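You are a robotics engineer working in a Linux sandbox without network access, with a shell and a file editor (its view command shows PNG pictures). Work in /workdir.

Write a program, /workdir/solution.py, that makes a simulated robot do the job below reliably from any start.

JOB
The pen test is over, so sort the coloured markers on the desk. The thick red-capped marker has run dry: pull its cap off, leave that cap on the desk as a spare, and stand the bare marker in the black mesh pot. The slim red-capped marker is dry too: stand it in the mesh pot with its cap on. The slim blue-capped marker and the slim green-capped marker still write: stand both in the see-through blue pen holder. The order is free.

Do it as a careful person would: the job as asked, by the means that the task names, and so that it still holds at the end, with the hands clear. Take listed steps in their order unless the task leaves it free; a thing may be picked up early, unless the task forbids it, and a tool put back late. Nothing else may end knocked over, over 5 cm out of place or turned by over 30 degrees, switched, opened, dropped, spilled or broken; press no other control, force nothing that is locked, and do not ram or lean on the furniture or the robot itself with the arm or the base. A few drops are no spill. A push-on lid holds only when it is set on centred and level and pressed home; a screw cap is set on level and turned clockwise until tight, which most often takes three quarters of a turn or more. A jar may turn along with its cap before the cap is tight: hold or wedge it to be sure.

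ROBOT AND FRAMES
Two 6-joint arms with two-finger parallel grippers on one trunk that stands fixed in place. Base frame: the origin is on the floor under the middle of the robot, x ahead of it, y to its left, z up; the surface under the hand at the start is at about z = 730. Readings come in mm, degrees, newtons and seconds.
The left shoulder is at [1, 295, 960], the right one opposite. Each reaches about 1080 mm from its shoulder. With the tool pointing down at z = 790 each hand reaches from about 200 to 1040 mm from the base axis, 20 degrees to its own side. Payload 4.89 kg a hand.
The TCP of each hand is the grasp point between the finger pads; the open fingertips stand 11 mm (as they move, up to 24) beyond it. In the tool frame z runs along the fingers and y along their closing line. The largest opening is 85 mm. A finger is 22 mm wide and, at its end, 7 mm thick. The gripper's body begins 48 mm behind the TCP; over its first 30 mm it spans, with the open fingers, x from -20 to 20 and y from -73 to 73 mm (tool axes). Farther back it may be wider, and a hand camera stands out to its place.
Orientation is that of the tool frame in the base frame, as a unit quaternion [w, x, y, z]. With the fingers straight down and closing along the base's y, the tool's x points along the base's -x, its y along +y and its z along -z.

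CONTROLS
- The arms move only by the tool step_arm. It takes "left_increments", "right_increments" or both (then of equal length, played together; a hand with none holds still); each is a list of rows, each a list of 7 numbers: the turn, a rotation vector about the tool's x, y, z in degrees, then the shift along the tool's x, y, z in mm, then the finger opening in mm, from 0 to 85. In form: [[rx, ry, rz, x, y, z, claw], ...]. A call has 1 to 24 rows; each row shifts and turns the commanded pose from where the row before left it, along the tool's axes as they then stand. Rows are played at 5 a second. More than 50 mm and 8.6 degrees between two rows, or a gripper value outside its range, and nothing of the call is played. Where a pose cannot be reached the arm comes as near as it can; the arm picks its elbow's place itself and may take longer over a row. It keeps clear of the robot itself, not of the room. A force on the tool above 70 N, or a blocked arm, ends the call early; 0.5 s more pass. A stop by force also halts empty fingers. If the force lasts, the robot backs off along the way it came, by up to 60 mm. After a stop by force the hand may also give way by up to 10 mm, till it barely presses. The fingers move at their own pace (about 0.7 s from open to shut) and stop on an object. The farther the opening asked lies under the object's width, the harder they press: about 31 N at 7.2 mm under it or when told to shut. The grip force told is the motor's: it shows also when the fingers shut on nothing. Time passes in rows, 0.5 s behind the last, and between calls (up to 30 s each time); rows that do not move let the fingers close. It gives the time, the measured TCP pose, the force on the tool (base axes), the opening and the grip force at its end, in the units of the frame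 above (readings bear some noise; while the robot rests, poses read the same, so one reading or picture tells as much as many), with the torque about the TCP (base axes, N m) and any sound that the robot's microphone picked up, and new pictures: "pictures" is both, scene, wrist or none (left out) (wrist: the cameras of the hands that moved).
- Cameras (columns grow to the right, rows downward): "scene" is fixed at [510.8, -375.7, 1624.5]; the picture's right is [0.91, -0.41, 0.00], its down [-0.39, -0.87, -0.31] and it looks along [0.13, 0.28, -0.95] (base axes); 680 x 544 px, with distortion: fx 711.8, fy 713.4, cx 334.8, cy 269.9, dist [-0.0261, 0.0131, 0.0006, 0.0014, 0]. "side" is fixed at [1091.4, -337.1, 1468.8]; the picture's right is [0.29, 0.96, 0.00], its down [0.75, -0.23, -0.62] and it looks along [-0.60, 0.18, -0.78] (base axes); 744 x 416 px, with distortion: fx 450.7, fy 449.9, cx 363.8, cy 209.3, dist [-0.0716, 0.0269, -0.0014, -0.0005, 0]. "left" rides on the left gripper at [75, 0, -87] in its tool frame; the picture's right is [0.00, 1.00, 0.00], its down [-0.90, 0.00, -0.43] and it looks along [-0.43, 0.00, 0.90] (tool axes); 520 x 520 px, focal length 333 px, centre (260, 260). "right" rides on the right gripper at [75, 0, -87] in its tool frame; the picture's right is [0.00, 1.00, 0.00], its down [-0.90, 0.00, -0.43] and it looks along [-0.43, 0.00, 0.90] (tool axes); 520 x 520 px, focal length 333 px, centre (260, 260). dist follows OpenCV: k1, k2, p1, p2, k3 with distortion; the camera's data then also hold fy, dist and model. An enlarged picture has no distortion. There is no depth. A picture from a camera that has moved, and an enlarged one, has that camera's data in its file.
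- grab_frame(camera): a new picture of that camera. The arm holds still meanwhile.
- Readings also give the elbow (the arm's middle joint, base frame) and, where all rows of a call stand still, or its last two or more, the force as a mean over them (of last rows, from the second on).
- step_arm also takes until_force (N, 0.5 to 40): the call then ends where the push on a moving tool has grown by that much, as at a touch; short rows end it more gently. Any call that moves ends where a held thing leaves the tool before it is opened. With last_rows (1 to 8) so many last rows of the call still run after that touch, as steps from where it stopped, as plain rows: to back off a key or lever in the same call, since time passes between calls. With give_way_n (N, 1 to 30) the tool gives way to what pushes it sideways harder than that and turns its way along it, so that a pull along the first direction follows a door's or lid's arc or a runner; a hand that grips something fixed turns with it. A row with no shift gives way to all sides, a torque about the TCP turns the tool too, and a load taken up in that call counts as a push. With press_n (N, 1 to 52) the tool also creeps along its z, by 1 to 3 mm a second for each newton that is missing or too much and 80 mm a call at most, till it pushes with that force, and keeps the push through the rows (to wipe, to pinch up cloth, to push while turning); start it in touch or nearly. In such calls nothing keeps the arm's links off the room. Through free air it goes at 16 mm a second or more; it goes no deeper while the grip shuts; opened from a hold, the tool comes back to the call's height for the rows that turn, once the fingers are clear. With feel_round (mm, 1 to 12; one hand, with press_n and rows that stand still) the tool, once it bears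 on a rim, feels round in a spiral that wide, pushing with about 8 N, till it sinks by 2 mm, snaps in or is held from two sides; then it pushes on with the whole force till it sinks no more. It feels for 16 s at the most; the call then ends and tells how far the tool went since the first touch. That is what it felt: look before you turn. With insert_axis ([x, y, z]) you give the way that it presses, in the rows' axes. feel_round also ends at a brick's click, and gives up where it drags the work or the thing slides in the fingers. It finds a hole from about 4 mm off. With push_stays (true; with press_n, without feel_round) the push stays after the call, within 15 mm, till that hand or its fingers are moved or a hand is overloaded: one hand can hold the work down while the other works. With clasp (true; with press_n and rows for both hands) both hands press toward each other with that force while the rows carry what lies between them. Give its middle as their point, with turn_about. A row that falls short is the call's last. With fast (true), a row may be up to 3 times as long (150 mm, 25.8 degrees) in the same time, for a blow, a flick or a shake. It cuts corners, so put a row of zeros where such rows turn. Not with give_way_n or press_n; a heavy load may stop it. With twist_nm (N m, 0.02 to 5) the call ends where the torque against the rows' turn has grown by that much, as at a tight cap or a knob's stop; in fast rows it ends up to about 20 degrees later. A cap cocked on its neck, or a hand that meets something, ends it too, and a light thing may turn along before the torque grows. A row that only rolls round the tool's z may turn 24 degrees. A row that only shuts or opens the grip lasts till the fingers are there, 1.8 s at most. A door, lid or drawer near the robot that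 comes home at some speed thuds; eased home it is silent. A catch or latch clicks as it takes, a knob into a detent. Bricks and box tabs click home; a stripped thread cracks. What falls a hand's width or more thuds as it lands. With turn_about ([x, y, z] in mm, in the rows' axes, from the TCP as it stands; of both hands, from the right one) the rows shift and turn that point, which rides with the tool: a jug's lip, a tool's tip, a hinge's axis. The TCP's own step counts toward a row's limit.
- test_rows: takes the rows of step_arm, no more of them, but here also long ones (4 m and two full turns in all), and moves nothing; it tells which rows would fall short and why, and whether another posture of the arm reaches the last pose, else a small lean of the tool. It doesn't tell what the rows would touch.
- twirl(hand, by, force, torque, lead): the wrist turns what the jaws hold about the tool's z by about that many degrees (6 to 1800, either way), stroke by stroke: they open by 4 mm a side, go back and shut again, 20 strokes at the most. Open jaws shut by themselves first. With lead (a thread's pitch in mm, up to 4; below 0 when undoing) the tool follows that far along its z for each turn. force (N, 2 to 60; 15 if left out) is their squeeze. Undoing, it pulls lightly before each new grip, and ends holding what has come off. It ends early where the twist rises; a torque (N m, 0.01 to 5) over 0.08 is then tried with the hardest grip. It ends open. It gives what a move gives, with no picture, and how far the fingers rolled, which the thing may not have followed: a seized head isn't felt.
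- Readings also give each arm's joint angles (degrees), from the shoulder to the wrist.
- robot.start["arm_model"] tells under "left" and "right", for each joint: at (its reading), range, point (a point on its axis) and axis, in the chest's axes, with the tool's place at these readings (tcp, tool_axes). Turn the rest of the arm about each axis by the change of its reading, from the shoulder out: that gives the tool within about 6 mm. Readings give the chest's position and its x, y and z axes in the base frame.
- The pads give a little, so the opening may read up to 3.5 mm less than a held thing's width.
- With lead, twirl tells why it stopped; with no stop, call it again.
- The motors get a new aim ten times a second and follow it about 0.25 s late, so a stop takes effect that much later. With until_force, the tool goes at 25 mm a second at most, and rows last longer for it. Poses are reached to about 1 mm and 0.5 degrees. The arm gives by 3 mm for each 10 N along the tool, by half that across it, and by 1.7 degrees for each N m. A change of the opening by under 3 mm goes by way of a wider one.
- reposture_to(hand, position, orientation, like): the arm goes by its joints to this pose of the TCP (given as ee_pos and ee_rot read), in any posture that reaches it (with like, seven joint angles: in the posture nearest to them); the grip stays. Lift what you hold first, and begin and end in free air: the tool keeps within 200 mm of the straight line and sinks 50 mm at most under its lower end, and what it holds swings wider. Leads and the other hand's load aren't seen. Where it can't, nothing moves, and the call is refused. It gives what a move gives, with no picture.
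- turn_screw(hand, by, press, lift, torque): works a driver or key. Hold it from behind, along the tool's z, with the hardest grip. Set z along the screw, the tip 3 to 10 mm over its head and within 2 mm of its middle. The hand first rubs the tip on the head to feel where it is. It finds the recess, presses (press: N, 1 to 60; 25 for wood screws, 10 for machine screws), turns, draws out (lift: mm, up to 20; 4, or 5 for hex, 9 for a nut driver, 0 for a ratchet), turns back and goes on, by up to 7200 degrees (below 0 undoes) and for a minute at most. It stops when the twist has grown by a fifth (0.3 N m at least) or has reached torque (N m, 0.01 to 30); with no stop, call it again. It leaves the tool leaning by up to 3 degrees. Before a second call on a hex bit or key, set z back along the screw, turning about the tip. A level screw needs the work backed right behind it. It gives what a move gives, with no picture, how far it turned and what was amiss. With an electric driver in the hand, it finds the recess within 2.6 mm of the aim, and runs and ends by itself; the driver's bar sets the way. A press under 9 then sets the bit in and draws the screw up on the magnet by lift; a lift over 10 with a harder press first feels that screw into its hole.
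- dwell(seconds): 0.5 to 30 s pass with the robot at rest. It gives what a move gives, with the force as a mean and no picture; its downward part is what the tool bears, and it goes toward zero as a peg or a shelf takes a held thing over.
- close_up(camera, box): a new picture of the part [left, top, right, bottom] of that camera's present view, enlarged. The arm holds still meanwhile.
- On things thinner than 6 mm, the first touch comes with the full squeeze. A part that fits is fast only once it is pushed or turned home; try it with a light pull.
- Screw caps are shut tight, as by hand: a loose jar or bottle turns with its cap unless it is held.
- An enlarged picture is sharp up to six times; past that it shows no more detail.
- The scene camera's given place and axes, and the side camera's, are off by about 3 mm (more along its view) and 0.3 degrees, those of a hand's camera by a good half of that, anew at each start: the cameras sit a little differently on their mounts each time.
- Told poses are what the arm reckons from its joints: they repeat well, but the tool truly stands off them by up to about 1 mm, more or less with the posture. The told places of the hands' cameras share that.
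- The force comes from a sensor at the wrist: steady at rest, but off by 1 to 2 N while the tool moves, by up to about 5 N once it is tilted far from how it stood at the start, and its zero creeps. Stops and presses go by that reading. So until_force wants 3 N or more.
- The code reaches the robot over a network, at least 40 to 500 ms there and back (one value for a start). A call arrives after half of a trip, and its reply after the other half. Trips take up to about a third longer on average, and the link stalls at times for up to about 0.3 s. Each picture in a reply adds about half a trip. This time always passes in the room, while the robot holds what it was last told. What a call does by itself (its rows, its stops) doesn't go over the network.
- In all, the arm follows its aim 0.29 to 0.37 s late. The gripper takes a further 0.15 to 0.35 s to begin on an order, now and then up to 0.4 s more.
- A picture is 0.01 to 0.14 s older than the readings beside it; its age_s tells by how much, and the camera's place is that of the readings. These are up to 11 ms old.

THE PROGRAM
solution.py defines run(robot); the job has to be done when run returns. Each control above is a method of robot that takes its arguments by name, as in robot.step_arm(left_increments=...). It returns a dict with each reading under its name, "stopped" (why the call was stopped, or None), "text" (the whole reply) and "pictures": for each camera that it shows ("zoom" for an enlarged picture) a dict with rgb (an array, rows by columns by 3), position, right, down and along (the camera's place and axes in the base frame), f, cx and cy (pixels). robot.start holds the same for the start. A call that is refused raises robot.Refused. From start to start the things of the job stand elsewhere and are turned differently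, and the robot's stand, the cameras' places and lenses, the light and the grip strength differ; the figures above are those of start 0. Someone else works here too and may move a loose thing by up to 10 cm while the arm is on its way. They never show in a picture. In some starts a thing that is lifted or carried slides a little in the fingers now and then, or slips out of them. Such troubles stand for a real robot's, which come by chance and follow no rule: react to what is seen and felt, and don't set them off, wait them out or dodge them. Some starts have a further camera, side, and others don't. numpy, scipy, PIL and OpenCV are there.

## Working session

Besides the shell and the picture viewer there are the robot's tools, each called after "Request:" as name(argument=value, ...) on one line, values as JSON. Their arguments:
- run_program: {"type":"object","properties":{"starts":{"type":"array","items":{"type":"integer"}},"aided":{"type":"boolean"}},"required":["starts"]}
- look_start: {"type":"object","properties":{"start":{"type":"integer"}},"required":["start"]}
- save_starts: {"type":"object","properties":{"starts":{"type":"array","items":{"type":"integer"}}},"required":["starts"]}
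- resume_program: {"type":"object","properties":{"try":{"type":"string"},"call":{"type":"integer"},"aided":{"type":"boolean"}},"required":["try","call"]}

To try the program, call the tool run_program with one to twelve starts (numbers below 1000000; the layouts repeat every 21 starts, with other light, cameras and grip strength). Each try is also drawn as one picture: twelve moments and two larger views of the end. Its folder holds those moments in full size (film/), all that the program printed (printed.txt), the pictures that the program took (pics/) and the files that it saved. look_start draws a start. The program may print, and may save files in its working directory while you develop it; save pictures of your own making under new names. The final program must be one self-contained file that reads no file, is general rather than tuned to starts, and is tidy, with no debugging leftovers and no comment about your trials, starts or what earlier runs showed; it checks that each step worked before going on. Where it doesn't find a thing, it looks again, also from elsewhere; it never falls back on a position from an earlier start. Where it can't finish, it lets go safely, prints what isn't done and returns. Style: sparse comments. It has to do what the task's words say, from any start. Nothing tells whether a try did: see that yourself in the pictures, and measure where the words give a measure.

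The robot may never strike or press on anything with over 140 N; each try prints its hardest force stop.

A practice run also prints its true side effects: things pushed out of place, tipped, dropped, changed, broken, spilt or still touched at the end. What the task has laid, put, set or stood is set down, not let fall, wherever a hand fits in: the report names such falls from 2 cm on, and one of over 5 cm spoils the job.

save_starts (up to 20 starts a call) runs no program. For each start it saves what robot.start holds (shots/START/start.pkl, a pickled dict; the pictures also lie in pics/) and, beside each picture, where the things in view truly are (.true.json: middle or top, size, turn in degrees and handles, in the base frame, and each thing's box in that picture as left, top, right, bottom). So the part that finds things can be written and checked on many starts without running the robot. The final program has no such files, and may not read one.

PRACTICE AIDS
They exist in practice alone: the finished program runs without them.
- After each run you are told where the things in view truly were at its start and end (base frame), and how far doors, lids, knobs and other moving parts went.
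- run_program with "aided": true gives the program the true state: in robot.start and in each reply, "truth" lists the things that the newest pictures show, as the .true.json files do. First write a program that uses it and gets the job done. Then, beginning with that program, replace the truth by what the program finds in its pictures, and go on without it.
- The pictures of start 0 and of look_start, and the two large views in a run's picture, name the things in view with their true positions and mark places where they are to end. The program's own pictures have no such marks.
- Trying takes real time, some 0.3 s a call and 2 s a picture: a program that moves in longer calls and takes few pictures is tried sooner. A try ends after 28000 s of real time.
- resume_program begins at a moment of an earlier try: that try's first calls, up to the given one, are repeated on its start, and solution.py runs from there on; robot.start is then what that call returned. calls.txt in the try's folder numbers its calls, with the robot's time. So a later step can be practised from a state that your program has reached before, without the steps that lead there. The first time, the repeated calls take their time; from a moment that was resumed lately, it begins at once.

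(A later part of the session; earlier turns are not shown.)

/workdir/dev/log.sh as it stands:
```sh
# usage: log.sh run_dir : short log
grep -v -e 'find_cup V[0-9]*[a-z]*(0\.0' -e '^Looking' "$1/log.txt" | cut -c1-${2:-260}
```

Request:
run_program(starts=[6,7,8,9,10,11,12,13,14,15,16,17], aided=true)

```text
start 6: the program ran to its end; ended at 295 s after 198 calls; force stops 0; side effects: none; picture: runs/009_start6/film.png
truly, at the start (base frame, mm): red ink slim permanent marker middle [696.0, -200.0, 737.0], turned -90.0 degrees; reject pot top [665.0, -126.0, 734.0], turned -102.0 degrees; green ink slim permanent marker middle [606.0, -217.0, 737.0], turned -90.0 degrees; pen holder top [968.0, -341.0, 734.0], turned 149.0 degrees; blue ink slim permanent marker middle [676.0, -380.0, 737.0], turned -90.0 degrees; red ink permanent marker middle [675.0, -22.0, 738.0], turned -91.0 degrees; desk top top [720.0, 71.0, 730.0], turned -180.0 degrees; refillable permanent marker cap middle [668.0, 64.0, 738.0], turned 117.0 degrees; mesh pen pot middle [665.0, -126.0, 779.0], turned -102.0 degrees; slim permanent marker cap middle [727.0, -381.0, 737.0], turned -90.0 degrees; black ink refillable permanent marker middle [714.0, 87.0, 738.0], turned 117.0 degrees; permanent marker cap middle [727.0, -23.0, 738.0], turned -91.0 degrees; rubber stamp middle [690.0, 220.0, 769.0], turned -160.0 degrees; cupboard light switch middle [832.0, -587.0, 1272.0], turned to -7.0 degrees (shut -7.0, open 7.0); slim permanent marker cap middle [657.0, -218.0, 737.0], turned -90.0 degrees; curled top note middle [837.0, -321.0, 759.0], its own corners [[880.0, -316.0, 790.0], [796.0, -337.0, 790.0], [799.0, -345.0, 736.0], [882.0, -325.0, 736.0]], 37%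 lying open
truly, at the end (base frame, mm): red ink slim permanent marker middle [655.0, -137.0, 797.0], turned -51.0 degrees; reject pot top [665.0, -126.0, 734.0], turned -102.0 degrees; green ink slim permanent marker middle [988.0, -358.0, 799.0], turned -121.0 degrees; pen holder top [968.0, -341.0, 734.0], turned 149.0 degrees; blue ink slim permanent marker middle [985.0, -321.0, 799.0], turned -120.0 degrees; red ink permanent marker middle [684.0, -121.0, 798.0], turned -47.0 degrees; desk top top [720.0, 71.0, 730.0], turned -180.0 degrees; slim permanent marker cap middle [656.0, -137.0, 849.0], turned -51.0 degrees; permanent marker cap middle [598.0, 126.0, 738.0], turned -29.0 degrees; rubber stamp middle [690.0, 220.0, 769.0], turned -160.0 degrees; mesh pen pot middle [665.0, -126.0, 779.0], turned -102.0 degrees; refillable permanent marker cap middle [668.0, 64.0, 738.0], turned 117.0 degrees; ink pad middle [700.0, 360.0, 738.0], turned -180.0 degrees; black ink refillable permanent marker middle [714.0, 87.0, 738.0], turned 117.0 degrees; curled top note middle [837.0, -321.0, 759.0], its own corners [[880.0, -316.0, 790.0], [796.0, -337.0, 790.0], [799.0, -345.0, 736.0], [882.0, -325.0, 736.0]], 37% lying open; marker refill pot middle [700.0, 510.0, 765.0], turned -120.0 degrees
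truly, parts that move: cupboard light switch turns from -7 (shut) to 7 (open) degrees: -7 at the start, -7 to -7 on the way, -7 at the end; click pen button slides from 0 (shut) to 8 (open) mm: -0 at the start, -0 to -0 on the way, -0 at the end
Looking again: the thick red marker is not where it was seen

start 7: the program ran to its end; ended at 381 s after 220 calls; force stops 0; side effects: none; picture: runs/009_start7/film.png
truly, at the start (base frame, mm): red ink slim permanent marker middle [696.0, -200.0, 737.0], turned -90.0 degrees; reject pot top [700.0, -122.0, 734.0], turned 81.0 degrees; green ink slim permanent marker middle [606.0, -217.0, 737.0], turned -90.0 degrees; pen holder top [849.0, -185.0, 734.0], turned -180.0 degrees; blue ink slim permanent marker middle [676.0, -380.0, 737.0], turned -90.0 degrees; red ink permanent marker middle [675.0, -22.0, 738.0], turned -91.0 degrees; desk top top [720.0, 71.0, 730.0], turned -180.0 degrees; refillable permanent marker cap middle [668.0, 64.0, 738.0], turned 117.0 degrees; black ink refillable permanent marker middle [714.0, 87.0, 738.0], turned 117.0 degrees; rubber stamp middle [690.0, 220.0, 769.0], turned -160.0 degrees; permanent marker cap middle [727.0, -23.0, 738.0], turned -91.0 degrees; mesh pen pot middle [700.0, -122.0, 779.0], turned 81.0 degrees; slim permanent marker cap middle [859.0, -57.0, 737.0], turned 28.0 degrees; fineliner cap middle [844.0, -82.0, 736.0], turned 29.0 degrees; block of packing slips middle [840.0, 275.0, 735.0], turned -172.0 degrees; slim whiteboard marker cap middle [893.0, -14.0, 737.0], turned 20.0 degrees
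truly, at the end (base frame, mm): red ink slim permanent marker middle [687.0, -137.0, 797.0], turned -8.0 degrees; reject pot top [700.0, -122.0, 734.0], turned 81.0 degrees; green ink slim permanent marker middle [876.0, -190.0, 799.0], turned -30.0 degrees; pen holder top [849.0, -185.0, 734.0], turned -180.0 degrees; blue ink slim permanent marker middle [853.0, -162.0, 799.0], turned -60.0 degrees; red ink permanent marker middle [702.0, -123.0, 798.0], turned -71.0 degrees; desk top top [720.0, 71.0, 730.0], turned -180.0 degrees; slim permanent marker cap middle [687.0, -137.0, 849.0], turned -8.0 degrees; permanent marker cap middle [597.0, 122.0, 738.0], turned -31.0 degrees; rubber stamp middle [690.0, 220.0, 769.0], turned -160.0 degrees; refillable permanent marker cap middle [668.0, 64.0, 738.0], turned 117.0 degrees; ink pad middle [700.0, 360.0, 738.0], turned -180.0 degrees; mesh pen pot middle [700.0, -122.0, 779.0], turned 81.0 degrees; black ink refillable permanent marker middle [714.0, 87.0, 738.0], turned 117.0 degrees; slim permanent marker cap middle [853.0, -162.0, 850.0], turned -60.0 degrees; curled top note middle [837.0, -321.0, 759.0], its own corners [[880.0, -316.0, 790.0], [796.0, -337.0, 790.0], [799.0, -345.0, 736.0], [882.0, -325.0, 736.0]], 37% lying open
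truly, parts that move: click pen button slides from 0 (shut) to 8 (open) mm: -0 at the start, -0 to -0 on the way, -0 at the end

start 8: the program ran to its end; ended at 328 s after 204 calls; force stops 0; side effects: none; picture: runs/009_start8/film.png
truly, at the start (base frame, mm): red ink slim permanent marker middle [695.0, -250.0, 737.0], turned -90.0 degrees; reject pot top [923.0, 74.0, 734.0], turned -80.0 degrees; green ink slim permanent marker middle [605.0, -268.0, 737.0], turned -90.0 degrees; pen holder top [849.0, -235.0, 734.0], turned 180.0 degrees; blue ink slim permanent marker middle [675.0, -430.0, 737.0], turned -90.0 degrees; red ink permanent marker middle [675.0, -72.0, 738.0], turned -91.0 degrees; desk top top [720.0, 21.0, 730.0], turned 180.0 degrees; slim permanent marker cap middle [726.0, -431.0, 737.0], turned -90.0 degrees; rubber stamp middle [690.0, 170.0, 769.0], turned -160.0 degrees; slim permanent marker cap middle [656.0, -268.0, 737.0], turned -90.0 degrees; curled top note middle [837.0, -372.0, 759.0], its own corners [[880.0, -367.0, 790.0], [796.0, -387.0, 790.0], [798.0, -396.0, 736.0], [882.0, -375.0, 736.0]], 37% lying open; click pen middle [830.0, -363.0, 740.0], turned 104.0 degrees; sticky note pad middle [832.0, -352.0, 733.0], turned -166.0 degrees; refillable permanent marker cap middle [668.0, 14.0, 738.0], turned 117.0 degrees; black ink refillable permanent marker middle [714.0, 37.0, 738.0], turned 117.0 degrees; slim permanent marker cap middle [746.0, -251.0, 736.0], turned -90.0 degrees
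truly, at the end (base frame, mm): red ink slim permanent marker middle [920.0, 62.0, 797.0], turned 22.0 degrees; reject pot top [923.0, 74.0, 734.0], turned -80.0 degrees; green ink slim permanent marker middle [875.0, -238.0, 799.0], turned -60.0 degrees; pen holder top [849.0, -235.0, 734.0], turned 180.0 degrees; blue ink slim permanent marker middle [854.0, -209.0, 799.0], turned -106.0 degrees; red ink permanent marker middle [942.0, 81.0, 798.0], turned -44.0 degrees; desk top top [720.0, 21.0, 730.0], turned 180.0 degrees; rubber stamp middle [690.0, 170.0, 769.0], turned -160.0 degrees; ink pad middle [700.0, 310.0, 738.0], turned 180.0 degrees; permanent marker cap middle [705.0, -172.0, 738.0], turned -92.0 degrees; slim permanent marker cap middle [854.0, -210.0, 850.0], turned -106.0 degrees; refillable permanent marker cap middle [668.0, 14.0, 738.0], turned 117.0 degrees; marker refill pot middle [700.0, 460.0, 765.0], turned -120.0 degrees; slim permanent marker cap middle [875.0, -239.0, 850.0], turned -60.0 degrees; black ink refillable permanent marker middle [714.0, 37.0, 738.0], turned 117.0 degrees; curled top note middle [837.0, -372.0, 759.0], its own corners [[880.0, -367.0, 790.0], [796.0, -387.0, 790.0], [798.0, -396.0, 736.0], [882.0, -375.0, 736.0]], 37% lying open
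truly, parts that move: click pen button slides from 0 (shut) to 8 (open) mm: -0 at the start, -0 to -0 on the way, -0 at the end

start 9: the program ran to its end; ended at 504 s after 291 calls; force stops 0; side effects: none; picture: runs/009_start9/film.png
truly, at the start (base frame, mm): red ink slim permanent marker middle [745.0, -250.0, 737.0], turned -90.0 degrees; reject pot top [767.0, -178.0, 734.0], turned -180.0 degrees; green ink slim permanent marker middle [655.0, -268.0, 737.0], turned -90.0 degrees; pen holder top [899.0, -235.0, 734.0], turned 180.0 degrees; blue ink slim permanent marker middle [725.0, -430.0, 737.0], turned -90.0 degrees; red ink permanent marker middle [725.0, -72.0, 738.0], turned -91.0 degrees; desk top top [770.0, 21.0, 730.0], turned 180.0 degrees; slim permanent marker cap middle [776.0, -431.0, 737.0], turned -90.0 degrees; slim permanent marker cap middle [706.0, -268.0, 737.0], turned -90.0 degrees; refillable permanent marker cap middle [718.0, 14.0, 738.0], turned 117.0 degrees; curled top note middle [887.0, -372.0, 759.0], its own corners [[930.0, -367.0, 790.0], [846.0, -387.0, 790.0], [848.0, -396.0, 736.0], [932.0, -375.0, 736.0]], 37% lying open; rubber stamp middle [740.0, 170.0, 769.0], turned -160.0 degrees; slim permanent marker cap middle [796.0, -251.0, 736.0], turned -90.0 degrees; black ink refillable permanent marker middle [764.0, 37.0, 738.0], turned 117.0 degrees; mesh pen pot middle [767.0, -178.0, 779.0], turned -180.0 degrees; click pen middle [880.0, -363.0, 740.0], turned 104.0 degrees
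truly, at the end (base frame, mm): red ink slim permanent marker middle [752.0, -194.0, 797.0], turned -35.0 degrees; reject pot top [768.0, -177.0, 734.0], turned 180.0 degrees; green ink slim permanent marker middle [926.0, -238.0, 799.0], turned -60.0 degrees; pen holder top [899.0, -235.0, 734.0], turned 180.0 degrees; blue ink slim permanent marker middle [903.0, -210.0, 799.0], turned -44.0 degrees; red ink permanent marker middle [772.0, -178.0, 798.0], turned -71.0 degrees; desk top top [770.0, 21.0, 730.0], turned 180.0 degrees; slim permanent marker cap middle [753.0, -194.0, 849.0], turned -35.0 degrees; permanent marker cap middle [625.0, -160.0, 738.0], turned -151.0 degrees; rubber stamp middle [740.0, 170.0, 769.0], turned -160.0 degrees; ink pad middle [750.0, 310.0, 738.0], turned 180.0 degrees; mesh pen pot middle [768.0, -177.0, 779.0], turned 180.0 degrees; refillable permanent marker cap middle [718.0, 14.0, 738.0], turned 117.0 degrees; marker refill pot middle [750.0, 460.0, 765.0], turned -120.0 degrees
truly, parts that move: click pen button slides from 0 (shut) to 8 (open) mm: -0 at the start, -0 to -0 on the way, -0 at the end
Looking again: no room to grip the slim red marker
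Looking again: the hand met something on its way down
Looking again: no room to grip the slim red marker
Looking again: no room to grip the slim red marker

start 10: the program ran to its end; ended at 358 s after 201 calls; force stops 0; side effects: none; picture: runs/009_start10/film.png
truly, at the start (base frame, mm): red ink slim permanent marker middle [745.0, -250.0, 737.0], turned -90.0 degrees; reject pot top [755.0, -139.0, 734.0], turned 95.0 degrees; green ink slim permanent marker middle [655.0, -268.0, 737.0], turned -90.0 degrees; pen holder top [899.0, -235.0, 734.0], turned 180.0 degrees; blue ink slim permanent marker middle [725.0, -430.0, 737.0], turned -90.0 degrees; red ink permanent marker middle [725.0, -72.0, 738.0], turned -91.0 degrees; desk top top [770.0, 21.0, 730.0], turned 180.0 degrees; slim permanent marker cap middle [776.0, -431.0, 737.0], turned -90.0 degrees; slim permanent marker cap middle [706.0, -268.0, 737.0], turned -90.0 degrees; curled top note middle [887.0, -372.0, 759.0], its own corners [[930.0, -367.0, 790.0], [846.0, -387.0, 790.0], [848.0, -396.0, 736.0], [932.0, -375.0, 736.0]], 37% lying open; click pen middle [880.0, -363.0, 740.0], turned 104.0 degrees; sticky note pad middle [882.0, -352.0, 733.0], turned -166.0 degrees; slim permanent marker cap middle [796.0, -251.0, 736.0], turned -90.0 degrees; refillable permanent marker cap middle [718.0, 14.0, 738.0], turned 117.0 degrees; rubber stamp middle [740.0, 170.0, 769.0], turned -160.0 degrees; black ink refillable permanent marker middle [764.0, 37.0, 738.0], turned 117.0 degrees
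truly, at the end (base frame, mm): red ink slim permanent marker middle [739.0, -153.0, 797.0], turned -38.0 degrees; reject pot top [755.0, -139.0, 734.0], turned 95.0 degrees; green ink slim permanent marker middle [926.0, -238.0, 799.0], turned -61.0 degrees; pen holder top [899.0, -235.0, 734.0], turned 180.0 degrees; blue ink slim permanent marker middle [905.0, -210.0, 799.0], turned -61.0 degrees; red ink permanent marker middle [756.0, -139.0, 798.0], turned -56.0 degrees; desk top top [770.0, 21.0, 730.0], turned 180.0 degrees; slim permanent marker cap middle [739.0, -154.0, 849.0], turned -38.0 degrees; permanent marker cap middle [624.0, -161.0, 738.0], turned -152.0 degrees; rubber stamp middle [740.0, 170.0, 769.0], turned -160.0 degrees; ink pad middle [750.0, 310.0, 738.0], turned 180.0 degrees; mesh pen pot middle [755.0, -139.0, 779.0], turned 95.0 degrees; refillable permanent marker cap middle [718.0, 14.0, 738.0], turned 117.0 degrees; marker refill pot middle [750.0, 460.0, 765.0], turned -120.0 degrees
truly, parts that move: click pen button slides from 0 (shut) to 8 (open) mm: -0 at the start, -0 to -0 on the way, -0 at the end

start 11: the program ran to its end; ended at 304 s after 201 calls; force stops 0; side effects: none; picture: runs/009_start11/film.png
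truly, at the start (base frame, mm): red ink slim permanent marker middle [745.0, -200.0, 737.0], turned -90.0 degrees; reject pot top [925.0, 130.0, 734.0], turned 5.0 degrees; green ink slim permanent marker middle [655.0, -218.0, 737.0], turned -90.0 degrees; pen holder top [899.0, -185.0, 734.0], turned 180.0 degrees; blue ink slim permanent marker middle [725.0, -380.0, 737.0], turned -90.0 degrees; red ink permanent marker middle [725.0, -22.0, 738.0], turned -91.0 degrees; desk top top [770.0, 71.0, 730.0], turned 180.0 degrees; refillable permanent marker cap middle [718.0, 64.0, 738.0], turned 117.0 degrees; rubber stamp middle [740.0, 220.0, 769.0], turned -160.0 degrees; black ink refillable permanent marker middle [764.0, 87.0, 738.0], turned 117.0 degrees; slim permanent marker cap middle [707.0, -218.0, 737.0], turned -90.0 degrees; slim permanent marker cap middle [776.0, -381.0, 737.0], turned -90.0 degrees; permanent marker cap middle [777.0, -23.0, 738.0], turned -91.0 degrees; slim permanent marker cap middle [797.0, -201.0, 736.0], turned -90.0 degrees; curled top note middle [887.0, -322.0, 759.0], its own corners [[930.0, -317.0, 790.0], [846.0, -337.0, 790.0], [848.0, -346.0, 736.0], [932.0, -325.0, 736.0]], 37% lying open; ink pad middle [750.0, 360.0, 738.0], turned 180.0 degrees
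truly, at the end (base frame, mm): red ink slim permanent marker middle [907.0, 116.0, 797.0], turned -9.0 degrees; reject pot top [925.0, 130.0, 734.0], turned 5.0 degrees; green ink slim permanent marker middle [926.0, -188.0, 799.0], turned -89.0 degrees; pen holder top [899.0, -185.0, 734.0], turned 180.0 degrees; blue ink slim permanent marker middle [903.0, -161.0, 799.0], turned -120.0 degrees; red ink permanent marker middle [924.0, 129.0, 798.0], turned -40.0 degrees; desk top top [770.0, 71.0, 730.0], turned 180.0 degrees; rubber stamp middle [740.0, 220.0, 769.0], turned -160.0 degrees; refillable permanent marker cap middle [718.0, 64.0, 738.0], turned 117.0 degrees; ink pad middle [750.0, 360.0, 738.0], turned 180.0 degrees; black ink refillable permanent marker middle [764.0, 87.0, 738.0], turned 117.0 degrees; permanent marker cap middle [739.0, -111.0, 738.0], turned -91.0 degrees
truly, parts that move: click pen button slides from 0 (shut) to 8 (open) mm: -0 at the start, -0 to -0 on the way, -0 at the end

start 12: the program ran to its end; ended at 336 s after 219 calls; force stops 0; side effects: none; picture: runs/009_start12/film.png
truly, at the start (base frame, mm): red ink slim permanent marker middle [746.0, -200.0, 737.0], turned -90.0 degrees; reject pot top [765.0, -115.0, 734.0], turned 100.0 degrees; green ink slim permanent marker middle [656.0, -217.0, 737.0], turned -90.0 degrees; pen holder top [899.0, -185.0, 734.0], turned -180.0 degrees; blue ink slim permanent marker middle [726.0, -380.0, 737.0], turned -90.0 degrees; red ink permanent marker middle [725.0, -22.0, 738.0], turned -91.0 degrees; desk top top [770.0, 71.0, 730.0], turned -180.0 degrees; slim permanent marker cap middle [777.0, -381.0, 737.0], turned -90.0 degrees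; refillable permanent marker cap middle [718.0, 64.0, 738.0], turned 117.0 degrees; rubber stamp middle [740.0, 220.0, 769.0], turned -160.0 degrees; black ink refillable permanent marker middle [764.0, 87.0, 738.0], turned 117.0 degrees; curled top note middle [887.0, -321.0, 759.0], its own corners [[930.0, -316.0, 790.0], [846.0, -337.0, 790.0], [849.0, -345.0, 736.0], [932.0, -325.0, 736.0]], 37% lying open; slim permanent marker cap middle [707.0, -218.0, 737.0], turned -90.0 degrees; permanent marker cap middle [777.0, -23.0, 738.0], turned -91.0 degrees; click pen middle [880.0, -312.0, 740.0], turned 104.0 degrees; sticky note pad middle [882.0, -302.0, 733.0], turned -166.0 degrees
truly, at the end (base frame, mm): red ink slim permanent marker middle [758.0, -136.0, 797.0], turned 7.0 degrees; reject pot top [765.0, -115.0, 734.0], turned 100.0 degrees; green ink slim permanent marker middle [924.0, -190.0, 799.0], turned -75.0 degrees; pen holder top [899.0, -185.0, 734.0], turned -180.0 degrees; blue ink slim permanent marker middle [902.0, -160.0, 799.0], turned -75.0 degrees; red ink permanent marker middle [764.0, -115.0, 798.0], turned -72.0 degrees; desk top top [770.0, 71.0, 730.0], turned -180.0 degrees; permanent marker cap middle [627.0, 94.0, 738.0], turned -30.0 degrees; slim permanent marker cap middle [758.0, -136.0, 849.0], turned 7.0 degrees; rubber stamp middle [740.0, 220.0, 769.0], turned -160.0 degrees; refillable permanent marker cap middle [718.0, 64.0, 738.0], turned 117.0 degrees; ink pad middle [750.0, 360.0, 738.0], turned -180.0 degrees; black ink refillable permanent marker middle [764.0, 87.0, 738.0], turned 117.0 degrees; mesh pen pot middle [765.0, -115.0, 779.0], turned 100.0 degrees
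truly, parts that move: click pen button slides from 0 (shut) to 8 (open) mm: -0 at the start, -0 to -0 on the way, -0 at the end

start 13: the program ran to its end; ended at 341 s after 201 calls; force stops 0; side effects: none; picture: runs/009_start13/film.png
truly, at the start (base frame, mm): red ink slim permanent marker middle [646.0, -200.0, 737.0], turned -90.0 degrees; reject pot top [618.0, -99.0, 734.0], turned 104.0 degrees; green ink slim permanent marker middle [556.0, -217.0, 737.0], turned -90.0 degrees; pen holder top [799.0, -185.0, 734.0], turned -180.0 degrees; blue ink slim permanent marker middle [626.0, -380.0, 737.0], turned -90.0 degrees; red ink permanent marker middle [625.0, -22.0, 738.0], turned -91.0 degrees; desk top top [670.0, 71.0, 730.0], turned -180.0 degrees; refillable permanent marker cap middle [618.0, 64.0, 738.0], turned 117.0 degrees; black ink refillable permanent marker middle [664.0, 87.0, 738.0], turned 117.0 degrees; rubber stamp middle [640.0, 220.0, 769.0], turned -160.0 degrees; permanent marker cap middle [677.0, -23.0, 738.0], turned -91.0 degrees; mesh pen pot middle [618.0, -99.0, 779.0], turned 104.0 degrees; slim permanent marker cap middle [809.0, -57.0, 737.0], turned 28.0 degrees; block of packing slips middle [790.0, 275.0, 735.0], turned -172.0 degrees; fineliner cap middle [794.0, -82.0, 736.0], turned 29.0 degrees; slim whiteboard marker cap middle [843.0, -14.0, 737.0], turned 20.0 degrees
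truly, at the end (base frame, mm): red ink slim permanent marker middle [626.0, -106.0, 793.0], turned -57.0 degrees; reject pot top [618.0, -99.0, 734.0], turned 104.0 degrees; green ink slim permanent marker middle [824.0, -187.0, 799.0], turned -60.0 degrees; pen holder top [799.0, -185.0, 734.0], turned 180.0 degrees; blue ink slim permanent marker middle [798.0, -208.0, 799.0], turned -105.0 degrees; red ink permanent marker middle [637.0, -94.0, 798.0], turned -44.0 degrees; desk top top [670.0, 71.0, 730.0], turned -180.0 degrees; rubber stamp middle [640.0, 220.0, 769.0], turned -160.0 degrees; slim permanent marker cap middle [650.0, -110.0, 838.0], turned -57.0 degrees; permanent marker cap middle [537.0, 90.0, 738.0], turned -28.0 degrees; slim permanent marker cap middle [798.0, -209.0, 850.0], turned -105.0 degrees; ink pad middle [650.0, 360.0, 738.0], turned -180.0 degrees; refillable permanent marker cap middle [618.0, 64.0, 738.0], turned 117.0 degrees; mesh pen pot middle [618.0, -99.0, 779.0], turned 104.0 degrees; black ink refillable permanent marker middle [664.0, 87.0, 738.0], turned 117.0 degrees; slim permanent marker cap middle [824.0, -188.0, 850.0], turned -60.0 degrees
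truly, parts that move: click pen button slides from 0 (shut) to 8 (open) mm: -0 at the start, -0 to -0 on the way, -0 at the end

start 14: the program ran to its end; ended at 312 s after 201 calls; force stops 0; side effects: none; picture: runs/009_start14/film.png
truly, at the start (base frame, mm): red ink slim permanent marker middle [696.0, -200.0, 737.0], turned -90.0 degrees; reject pot top [677.0, -116.0, 734.0], turned -113.0 degrees; green ink slim permanent marker middle [606.0, -217.0, 737.0], turned -90.0 degrees; pen holder top [849.0, -185.0, 734.0], turned -180.0 degrees; blue ink slim permanent marker middle [676.0, -380.0, 737.0], turned -90.0 degrees; red ink permanent marker middle [675.0, -22.0, 738.0], turned -91.0 degrees; desk top top [720.0, 71.0, 730.0], turned -180.0 degrees; refillable permanent marker cap middle [668.0, 64.0, 738.0], turned 117.0 degrees; black ink refillable permanent marker middle [714.0, 87.0, 738.0], turned 117.0 degrees; permanent marker cap middle [727.0, -23.0, 738.0], turned -91.0 degrees; mesh pen pot middle [677.0, -116.0, 779.0], turned -113.0 degrees; rubber stamp middle [690.0, 220.0, 769.0], turned -160.0 degrees; slim permanent marker cap middle [859.0, -57.0, 737.0], turned 28.0 degrees; fineliner cap middle [844.0, -82.0, 736.0], turned 29.0 degrees; slim whiteboard marker cap middle [893.0, -14.0, 737.0], turned 20.0 degrees; slim permanent marker cap middle [657.0, -218.0, 737.0], turned -90.0 degrees
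truly, at the end (base frame, mm): red ink slim permanent marker middle [658.0, -106.0, 797.0], turned -68.0 degrees; reject pot top [677.0, -116.0, 734.0], turned -113.0 degrees; green ink slim permanent marker middle [874.0, -189.0, 799.0], turned -60.0 degrees; pen holder top [849.0, -185.0, 734.0], turned -180.0 degrees; blue ink slim permanent marker middle [852.0, -159.0, 799.0], turned -60.0 degrees; red ink permanent marker middle [678.0, -118.0, 798.0], turned -73.0 degrees; desk top top [720.0, 71.0, 730.0], turned -180.0 degrees; slim permanent marker cap middle [658.0, -107.0, 849.0], turned -68.0 degrees; rubber stamp middle [690.0, 220.0, 769.0], turned -160.0 degrees; permanent marker cap middle [597.0, 119.0, 738.0], turned -30.0 degrees; mesh pen pot middle [677.0, -116.0, 779.0], turned -113.0 degrees; refillable permanent marker cap middle [668.0, 64.0, 738.0], turned 117.0 degrees; ink pad middle [700.0, 360.0, 738.0], turned -180.0 degrees; black ink refillable permanent marker middle [714.0, 87.0, 738.0], turned 117.0 degrees; slim permanent marker cap middle [853.0, -160.0, 850.0], turned -60.0 degrees; slim permanent marker cap middle [875.0, -190.0, 850.0], turned -60.0 degrees
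truly, parts that move: click pen button slides from 0 (shut) to 8 (open) mm: -0 at the start, -0 to -0 on the way, -0 at the end

start 15: the program ran to its end; ended at 314 s after 201 calls; force stops 0; side effects: none; picture: runs/009_start15/film.png
truly, at the start (base frame, mm): red ink slim permanent marker middle [696.0, -250.0, 737.0], turned -90.0 degrees; reject pot top [586.0, 20.0, 734.0], turned 88.0 degrees; green ink slim permanent marker middle [606.0, -267.0, 737.0], turned -90.0 degrees; pen holder top [849.0, -235.0, 734.0], turned -180.0 degrees; blue ink slim permanent marker middle [676.0, -430.0, 737.0], turned -90.0 degrees; red ink permanent marker middle [675.0, -72.0, 738.0], turned -91.0 degrees; desk top top [720.0, 21.0, 730.0], turned -180.0 degrees; mesh pen pot middle [586.0, 20.0, 779.0], turned 88.0 degrees; rubber stamp middle [690.0, 170.0, 769.0], turned -160.0 degrees; refillable permanent marker cap middle [668.0, 14.0, 738.0], turned 117.0 degrees; black ink refillable permanent marker middle [714.0, 37.0, 738.0], turned 117.0 degrees; permanent marker cap middle [727.0, -73.0, 738.0], turned -91.0 degrees; block of packing slips middle [840.0, 225.0, 735.0], turned -172.0 degrees; ink pad middle [700.0, 310.0, 738.0], turned -180.0 degrees; slim permanent marker cap middle [859.0, -107.0, 737.0], turned 28.0 degrees; slim whiteboard marker cap middle [893.0, -64.0, 737.0], turned 20.0 degrees
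truly, at the end (base frame, mm): red ink slim permanent marker middle [563.0, 17.0, 797.0], turned -47.0 degrees; reject pot top [586.0, 20.0, 734.0], turned 87.0 degrees; green ink slim permanent marker middle [873.0, -239.0, 799.0], turned -121.0 degrees; pen holder top [849.0, -235.0, 734.0], turned -180.0 degrees; blue ink slim permanent marker middle [851.0, -210.0, 799.0], turned -60.0 degrees; red ink permanent marker middle [585.0, 22.0, 798.0], turned -40.0 degrees; desk top top [720.0, 21.0, 730.0], turned -180.0 degrees; slim permanent marker cap middle [563.0, 16.0, 849.0], turned -47.0 degrees; rubber stamp middle [690.0, 170.0, 769.0], turned -160.0 degrees; mesh pen pot middle [586.0, 20.0, 779.0], turned 87.0 degrees; ink pad middle [700.0, 310.0, 738.0], turned -180.0 degrees; slim permanent marker cap middle [852.0, -210.0, 850.0], turned -60.0 degrees; refillable permanent marker cap middle [668.0, 14.0, 738.0], turned 117.0 degrees; marker refill pot middle [700.0, 460.0, 765.0], turned -120.0 degrees; slim permanent marker cap middle [872.0, -240.0, 850.0], turned -121.0 degrees; black ink refillable permanent marker middle [714.0, 37.0, 738.0], turned 117.0 degrees
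truly, parts that move: click pen button slides from 0 (shut) to 8 (open) mm: -0 at the start, -0 to -0 on the way, -0 at the end

start 16: the program ran to its end; ended at 312 s after 201 calls; force stops 0; side effects: none; picture: runs/009_start16/film.png
truly, at the start (base frame, mm): red ink slim permanent marker middle [746.0, -200.0, 737.0], turned -90.0 degrees; reject pot top [656.0, -111.0, 734.0], turned 46.0 degrees; green ink slim permanent marker middle [656.0, -217.0, 737.0], turned -90.0 degrees; pen holder top [899.0, -185.0, 734.0], turned -180.0 degrees; blue ink slim permanent marker middle [726.0, -380.0, 737.0], turned -90.0 degrees; red ink permanent marker middle [725.0, -22.0, 738.0], turned -91.0 degrees; desk top top [770.0, 71.0, 730.0], turned -180.0 degrees; refillable permanent marker cap middle [718.0, 64.0, 738.0], turned 117.0 degrees; black ink refillable permanent marker middle [764.0, 87.0, 738.0], turned 117.0 degrees; mesh pen pot middle [656.0, -111.0, 779.0], turned 46.0 degrees; rubber stamp middle [740.0, 220.0, 769.0], turned -160.0 degrees; permanent marker cap middle [777.0, -23.0, 738.0], turned -91.0 degrees; slim permanent marker cap middle [777.0, -381.0, 737.0], turned -90.0 degrees; slim permanent marker cap middle [909.0, -57.0, 737.0], turned 28.0 degrees; fineliner cap middle [894.0, -82.0, 736.0], turned 29.0 degrees; slim permanent marker cap middle [707.0, -218.0, 737.0], turned -90.0 degrees
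truly, at the end (base frame, mm): red ink slim permanent marker middle [663.0, -120.0, 793.0], turned -56.0 degrees; reject pot top [656.0, -111.0, 734.0], turned 46.0 degrees; green ink slim permanent marker middle [926.0, -188.0, 799.0], turned -90.0 degrees; pen holder top [899.0, -185.0, 734.0], turned -180.0 degrees; blue ink slim permanent marker middle [903.0, -160.0, 799.0], turned -75.0 degrees; red ink permanent marker middle [675.0, -107.0, 798.0], turned -45.0 degrees; desk top top [770.0, 71.0, 730.0], turned -180.0 degrees; slim permanent marker cap middle [687.0, -125.0, 839.0], turned -56.0 degrees; permanent marker cap middle [628.0, 92.0, 738.0], turned -30.0 degrees; rubber stamp middle [740.0, 220.0, 769.0], turned -160.0 degrees; mesh pen pot middle [656.0, -111.0, 779.0], turned 46.0 degrees; refillable permanent marker cap middle [718.0, 64.0, 738.0], turned 117.0 degrees; ink pad middle [750.0, 360.0, 738.0], turned -180.0 degrees; black ink refillable permanent marker middle [764.0, 87.0, 738.0], turned 117.0 degrees
truly, parts that move: click pen button slides from 0 (shut) to 8 (open) mm: -0 at the start, -0 to -0 on the way, -0 at the end

start 17: the program ran to its end; ended at 385 s after 200 calls; force stops 0; side effects: none; picture: runs/009_start17/film.png
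truly, at the start (base frame, mm): red ink slim permanent marker middle [646.0, -200.0, 737.0], turned -90.0 degrees; reject pot top [792.0, 89.0, 734.0], turned 167.0 degrees; green ink slim permanent marker middle [556.0, -217.0, 737.0], turned -90.0 degrees; pen holder top [924.0, -352.0, 734.0], turned 142.0 degrees; blue ink slim permanent marker middle [626.0, -380.0, 737.0], turned -90.0 degrees; red ink permanent marker middle [625.0, -22.0, 738.0], turned -91.0 degrees; desk top top [670.0, 71.0, 730.0], turned -180.0 degrees; rubber stamp middle [640.0, 220.0, 769.0], turned -160.0 degrees; black ink refillable permanent marker middle [664.0, 87.0, 738.0], turned 117.0 degrees; refillable permanent marker cap middle [618.0, 64.0, 738.0], turned 117.0 degrees; slim permanent marker cap middle [677.0, -381.0, 737.0], turned -90.0 degrees; mesh pen pot middle [792.0, 89.0, 779.0], turned 167.0 degrees; permanent marker cap middle [677.0, -23.0, 738.0], turned -91.0 degrees; slim permanent marker cap middle [607.0, -218.0, 737.0], turned -90.0 degrees; block of packing slips middle [790.0, 275.0, 735.0], turned -172.0 degrees; curled top note middle [787.0, -321.0, 759.0], its own corners [[830.0, -316.0, 790.0], [746.0, -337.0, 790.0], [749.0, -345.0, 736.0], [832.0, -325.0, 736.0]], 37% lying open
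truly, at the end (base frame, mm): red ink slim permanent marker middle [771.0, 87.0, 797.0], turned -53.0 degrees; reject pot top [792.0, 89.0, 734.0], turned 167.0 degrees; green ink slim permanent marker middle [944.0, -335.0, 799.0], turned -105.0 degrees; pen holder top [924.0, -352.0, 734.0], turned 142.0 degrees; blue ink slim permanent marker middle [942.0, -369.0, 799.0], turned -90.0 degrees; red ink permanent marker middle [792.0, 88.0, 798.0], turned -40.0 degrees; desk top top [670.0, 71.0, 730.0], turned -180.0 degrees; rubber stamp middle [640.0, 220.0, 769.0], turned -160.0 degrees; slim permanent marker cap middle [772.0, 86.0, 849.0], turned -53.0 degrees; ink pad middle [650.0, 360.0, 738.0], turned -180.0 degrees; refillable permanent marker cap middle [618.0, 64.0, 738.0], turned 117.0 degrees; black ink refillable permanent marker middle [664.0, 87.0, 738.0], turned 117.0 degrees; curled top note middle [787.0, -321.0, 759.0], its own corners [[830.0, -316.0, 790.0], [746.0, -337.0, 790.0], [749.0, -345.0, 736.0], [832.0, -325.0, 736.0]], 37% lying open; click pen middle [780.0, -312.0, 740.0], turned 104.0 degrees; sticky note pad middle [782.0, -302.0, 733.0], turned -166.0 degrees; block of packing slips middle [790.0, 275.0, 735.0], turned -172.0 degrees
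truly, parts that move: click pen button slides from 0 (shut) to 8 (open) mm: -0 at the start, -0 to -0 on the way, -0 at the end
Looking again: the thick red marker is not where it was seen
```

```bash
cd /workdir; for s in 6 17; do sh dev/log.sh runs/009_start$s 330 | head -9; echo; done; for s in 7 12 8; do grep -e choose -e insert -e TROUBLE runs/009_start$s/log.txt | cut -c1-150; echo; done
```

```text
[ 10.4 c3] survey cup([ 667.3 -128.5] t0.0 e2.7) cup([ 965.8 -337.4] t6.5 e3.4) thick(b[612.2 -19.5 738.5] a-0.4/0.0 e2.6) red(b[ 634.3 -197.3  736.5] a0.6/0.0 e3.4) green(b[ 545.8 -217.   736.5] a1.1/0.0 e2.7) blue(b[ 613.9 -375.2  736.5] a-0.4/0.0 e2.7) wall -570 stood set() lastV 6
[ 10.4 c4] choose (-0.95 shift (G(right s70 sl60 sd1 r0 o33) thick(b[514.9 -19.7 738.5] a59.6/0.0 e0.0)))
[ 17.8 c4] fit_lying V7(0.66 thick(b[608.8 -18.1 738.5] a-0.8/0.0 e2.1))
[ 17.8 c4] fit_lying V7(0.51 red(b[610.9 -16.9 736.5] a-0.8/0.0 e2.1))
[ 17.8 c4] find_cup V7pot(0.65 cup([ 664.3 -121.1] t0.0 e2.1))
[ 23.5 c4] fit_lying V8(0.62 thick(b[607.8 -18.2 738.5] a-0.8/0.0 e1.8))
[ 23.5 c4] fit_lying V8(0.56 red(b[610.  -18.1 736.5] a0.1/0.0 e1.8))
[ 31.1 c4] grasp gap 16.4 dz -0.0
[ 32.7 c4] pick grip 23.6

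[ 12.8 c2] survey cup([790.4  90.2] t0.0 e2.5) cup([ 926.1 -352.2] t89.7 e3.1) thick(b[563.2 -17.9 738.5] a-0.1/0.0 e2.6) red(b[ 582.8 -195.2  736.5] a-2.1/0.0 e2.7) green(b[ 491.8 -215.4  736.5] a0.3/0.0 e3.2) blue(b[ 562.2 -377.6  736.5] a-1.3/0.0 e2.7) wall -579 stood set() lastV 6
[ 12.8 c4] choose (-0.95 shift (G(left s70 sl120 sd1 r0 o33) thick(b[ 540.8 -109.8  738.5] a-0.1/0.0 e0.0)))
[ 21.9 c4] fit_lying V7(0.74 thick(b[558.9 -18.3 738.5] a-0.9/0.0 e2.6))
[ 21.9 c4] fit_lying V7(0.46 red(b[564.8 -16.1 736.5] a-1.1/0.0 e2.7))
[ 21.9 c4] find_cup V7pot(0.53 cup([778.1  80.5] t0.0 e6.7))
[ 28.9 c4] fit_lying V8(0.41 thick(b[555.7 -19.1 738.5] a-0.4/0.0 e3.6))
[ 28.9 c4] fit_lying V8(0.51 red(b[564.2 -18.3 736.5] a-0.4/0.0 e3.7))
[ 28.9 c4] TROUBLE the thick red marker is not where it was seen | None | None [617.3, -19.5, 791.4] [509.2, -329.9, 1049.6] 33.2 85.1 ['work', 'shift', 'pick', 'grasp', 'check_rod']
[ 45.5 c7] survey cup([790.8  90.3] t0.0 e2.5) cup([ 925.9 -352.1] t89.9 e3.1) thick(b[563.2 -17.4 738.5] a-0.4/0.0 e2.6) red(b[ 582.8 -196.3  736.5] a-1.6/0.0 e2.7) green(b[ 492.3 -215.9  736.5] a0.6/0.0 e3.1) blue(b[ 561.2 -377.8  736.5] a-1.1/0.0 e2.7) wall -579 stood set() lastV 14

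[ 10.3 c4] choose (-0.95 shift (G(left s70 sl120 sd-1 r0 o33) thick(b[515.1 -19.8 738.5] a59.8/0.0 e0.0)))
[ 51.5 c5] choose (0.00 uncap (G(right s40 sl118 sd1 r0 o33) G(left s111 sl60 sd1 r0 o33)))
[105.1 c7] choose (-0.69 stand (bare G(left s83 sl52 sd1 r0 o33)))
[140.3 c9] insert True
[151.2 c15] choose (-16.50 shift (G(right s110 sl90 sd1 r9 o29) red(b[486.6   9.3 736.5] a-60.6/0.0 e0.0)))
[189.6 c20] choose (-2.51 stand (red G(right s112 sl60 sd1 r0 o29)))
[230.0 c22] insert True
[239.6 c24] choose (-2.87 shift (G(left s30 sl120 sd-1 r0 o29) green(b[486.5   9.2 736.5] a-60.5/0.0 e0.0)))
[285.0 c26] choose (-1.02 stand (green G(right s116 sl45 sd1 r0 o29)))
[318.8 c27] insert True
[328.6 c28] choose (-4.44 stand (blue G(right s112 sl68 sd1 r0 o29)))
[359.9 c29] insert True
[370.5 c29] choose (-inf None ())
[380.0 c31] choose (-inf None ())

[ 10.4 c3] choose (-0.95 shift (G(left s70 sl120 sd1 r0 o33) thick(b[544.7 -49.6 738.5] a59.4/0.0 e0.0)))
[ 44.7 c4] choose (0.00 uncap (G(right s40 sl118 sd1 r0 o33) G(left s111 sl60 sd1 r0 o33)))
[ 97.1 c7] choose (-0.69 stand (bare G(left s83 sl52 sd1 r0 o33)))
[129.6 c9] insert True
[138.6 c14] choose (-8.21 shift (G(right s70 sl120 sd1 r0 o29) red(b[ 602.  -290.8  736.5] a0.7/0.0 e0.0)))
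[171.4 c16] choose (-2.16 stand (red G(right s112 sl60 sd1 r0 o29)))
[204.1 c18] insert True
[213.6 c20] choose (-1.97 shift (G(right s70 sl120 sd1 r0 o29) green(b[ 572.  -290.6  736.5] a0.5/0.0 e0.0)))
[242.9 c21] choose (-1.02 stand (green G(right s116 sl45 sd1 r0 o29)))
[273.4 c22] insert True
[282.7 c22] choose (-2.11 stand (blue G(right s116 sl68 sd1 r0 o29)))
[313.9 c23] insert True
[324.1 c24] choose (-inf None ())
[335.2 c26] choose (-inf None ())

[ 12.3 c5] choose (-0.95 shift (G(left s70 sl120 sd-1 r0 o33) thick(b[ 540.8 -168.9  738.5] a-0.9/0.0 e0.0)))
[ 53.4 c5] choose (0.00 uncap (G(left s40 sl132 sd1 r0 o33) G(right s111 sl60 sd1 r0 o33)))
[107.2 c7] choose (-0.69 stand (bare G(right s83 sl52 sd1 r0 o33)))
[142.9 c9] insert True
[153.0 c13] choose (-2.80 shift (G(right s80 sl120 sd1 r0 o29) red(b[ 542.  -348.4  736.5] a-1.4/0.0 e0.0)))
[185.9 c15] choose (-1.60 stand (red G(right s112 sl60 sd1 r0 o29)))
[221.0 c17] insert True
[232.0 c17] choose (-1.28 stand (green G(right s116 sl60 sd1 r0 o29)))
[262.5 c19] insert True
[272.1 c19] choose (-4.47 stand (blue G(right s112 sl68 sd1 r0 o29)))
[304.4 c20] insert True
[315.5 c21] choose (-inf None ())
[326.8 c23] choose (-inf None ())
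```

```bash
cd /workdir && sh dev/log.sh runs/009_start9 300 | awk 'f||/insert True/{f=1;print}' | grep -v find_standing | head -48
```

```text
[145.2 c8] insert True
[151.3 c8] find_cup V20pot(0.86 cup([ 768.9 -179.5] t0.0 e2.1))
[155.4 c10] choose (-11.25 shift (G(right s70 sl120 sd1 r0 o29) red(b[ 521.9 -415.3  736.5] a31.3/0.0 e0.0)))
[160.2 c10] fit_lying V23(0.78 red(b[ 685.2 -248.9  736.5] a-1.1/0.0 e2.7))
[160.2 c10] fit_lying V23(0.31 thick(b[ 679.4 -252.1  738.5] a-0.5/0.0 e2.6))
[160.2 c10] find_cup V23pot(0.73 cup([ 766.7 -180.7] t0.0 e3.2))
[160.2 c11] find_cup V23holder(0.33 cup([ 902.9 -235.6] t36.9 e7.0))
[160.2 c11] TROUBLE no room to grip the slim red marker | None | None [510.0, 239.8, 1049.3] [742.4, -251.8, 885.8] 85.2 28.5 ['run', 'work', 'shift', 'pick', 'grasp']
[179.6 c14] survey cup([ 769.  -180.5] t0.0 e2.5) cup([ 901.8 -236. ] t37.4 e2.9) red(b[ 683.6 -248.5  736.5] a-1.4/0.0 e4.3) green(b[ 596.1 -267.8  736.5] a-0.0/0.0 e2.6) blue(b[ 665.7 -429.9  736.5] a0.2/0.0 e2.9) cap(b[ 620.5 -145.3  738.5] a-62.3/0.0 e2.9) wall -627 stood {'bare'} lastV 29
[179.6 c17] choose (-14.89 shift (G(right s80 sl135 sd1 r0 o22) red(b[ 550.3 -412.6  736.5] a28.6/0.0 e0.0)))
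[189.9 c17] fit_lying V30(0.75 red(b[ 686.  -249.1  736.5] a-0.9/0.0 e2.8))
[189.9 c17] fit_lying V30(0.30 thick(b[ 679.7 -253.9  738.5] a0.4/0.0 e2.8))
[189.9 c17] find_cup V30pot(0.79 cup([ 768.  -180.3] t0.0 e4.2))
[189.9 c17] find_cup V30holder(0.24 cup([ 908.1 -234.9] t37.7 e10.9))
[196.0 c17] TROUBLE the hand met something on its way down | stopped in row 8 (right hand): the force on the tool changed by as much as was asked; the commanded pose now lies on the row's line, as far along as the tool got | None [509.6, 238.1, 1049.5] [749.3, -249.6, 804.4] 85.2 21.7 ['run', 'work'
[215.7 c20] survey cup([ 769.7 -178.7] t0.0 e2.5) cup([ 901.9 -235.9] t37.6 e2.9) red(b[ 683.5 -248.8  736.5] a-1.2/0.0 e4.3) green(b[ 595.8 -267.8  736.5] a-0.0/0.0 e2.6) blue(b[ 665.8 -429.8  736.5] a-0.1/0.0 e2.9) cap(b[ 620.5 -145.7  738.5] a-61.6/0.0 e2.8) wall -627 stood {'bare'} lastV 36
[215.7 c24] choose (-11.15 shift (G(right s70 sl120 sd1 r0 o29) red(b[ 520.4 -412.8  736.5] a28.8/0.0 e0.0)))
[225.7 c24] fit_lying V37(0.81 red(b[ 684.9 -249.5  736.5] a-0.9/0.0 e2.7))
[225.7 c24] fit_lying V37(0.33 thick(b[ 679.3 -252.6  738.5] a-0.4/0.0 e2.6))
[225.7 c24] find_cup V37pot(0.77 cup([ 767.7 -178.8] t0.0 e3.2))
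[225.7 c24] find_cup V37holder(0.36 cup([ 902.9 -236.2] t37.6 e7.0))
[225.7 c24] TROUBLE no room to grip the slim red marker | None | None [510.2, 238.6, 1049.3] [741.0, -249.2, 887.0] 85.2 28.8 ['run', 'work', 'shift', 'pick', 'grasp']
[241.8 c26] survey cup([ 769.9 -178.6] t0.0 e2.5) cup([ 902.2 -235.9] t37.7 e2.9) red(b[ 684.8 -248.6  736.5] a-1.2/0.0 e4.4) green(b[ 596.1 -267.2  736.5] a-0.6/0.0 e2.6) blue(b[ 665.9 -429.9  736.5] a0.1/0.0 e2.9) cap(b[ 622.  -145.5  738.5] a-65.2/0.0 e2.8) wall -627 stood {'bare'} lastV 43
[241.8 c29] choose (-12.00 shift (G(right s70 sl120 sd1 r0 o29) red(b[ 550.4 -412.8  736.5] a28.8/0.0 e0.0)))
[250.3 c29] fit_lying V44(0.81 red(b[ 685.  -249.5  736.5] a-0.9/0.0 e2.7))
[250.3 c29] fit_lying V44(0.32 thick(b[ 679.5 -252.8  738.5] a-0.4/0.0 e2.6))
[250.3 c29] find_cup V44pot(0.74 cup([ 767.7 -179.1] t0.0 e3.2))
[250.3 c29] find_cup V44holder(0.39 cup([ 902.2 -235.7] t38.1 e7.0))
[250.3 c29] TROUBLE no room to grip the slim red marker | None | None [509.9, 241.5, 1049.5] [743.3, -250.4, 886.4] 85.2 29.4 ['run', 'work', 'shift', 'pick', 'grasp']
[266.3 c32] survey cup([ 770.1 -178.8] t0.0 e2.5) cup([ 902.1 -235.8] t37.4 e2.9) red(b[ 685.1 -248.6  736.5] a-1.4/0.0 e4.4) green(b[ 595.6 -266.9  736.5] a-0.6/0.0 e2.6) blue(b[ 665.7 -429.7  736.5] a0.0/0.0 e2.9) cap(b[ 621.1 -145.7  738.5] a-61.8/0.0 e2.8) wall -627 stood {'bare'} lastV 50
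[266.3 c34] choose (-11.82 shift (G(right s70 sl135 sd1 r0 o29) red(b[ 550.3 -412.6  736.5] a28.6/0.0 e0.0)))
[275.0 c34] fit_lying V51(0.82 red(b[ 685.8 -249.5  736.5] a-0.9/0.0 e2.9))
[275.0 c34] fit_lying V51(0.32 thick(b[ 679.  -253.   738.5] a-0.0/0.0 e2.9))
[275.0 c34] find_cup V51pot(0.79 cup([ 768.3 -178.4] t0.0 e4.4))
[275.0 c34] find_cup V51holder(0.29 cup([ 906.4 -226.5] t4.3 e11.3))
[281.4 c34] fit_lying V52(0.64 red(b[ 687.2 -249.4  736.5] a-0.8/0.0 e5.2))
[281.4 c34] fit_lying V52(0.20 thick(b[ 677.7 -252.4  738.5] a-0.6/0.0 e5.1))
[289.6 c34] grasp gap 12.4 dz -0.2
[291.3 c34] pick grip 33.9
[304.4 c37] choose (-1.76 stand (red G(right s112 sl60 sd1 r0 o29)))
[308.6 c37] fit_lying V53(0.70 red(b[ 549.4 -415.4  736.5] a28.7/0.0 e2.1))
[308.6 c37] fit_lying V53(0.30 thick(b[ 549.4 -420.4  738.5] a30.3/0.0 e2.0))
[314.8 c37] fit_lying V54(0.72 red(b[ 549.  -415.8  736.5] a28.9/0.0 e1.7))
[314.8 c37] fit_lying V54(0.30 thick(b[ 548.6 -421.1  738.5] a30.3/0.0 e1.7))
[322.8 c37] grasp gap 14.3 dz 0.2
[324.5 c37] pick grip 34.0
[327.6 c37] find_cup V55pot(0.78 cup([ 770.5 -177.5] t0.0 e2.2))
[327.6 c38] find_held V55(0.78 red(b[96.5 -0.  81.7] a180.0/-31.0 e0.0)) was red(b[97.1 -0.  79.6] a180.0/-30.0 e0.0)
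```

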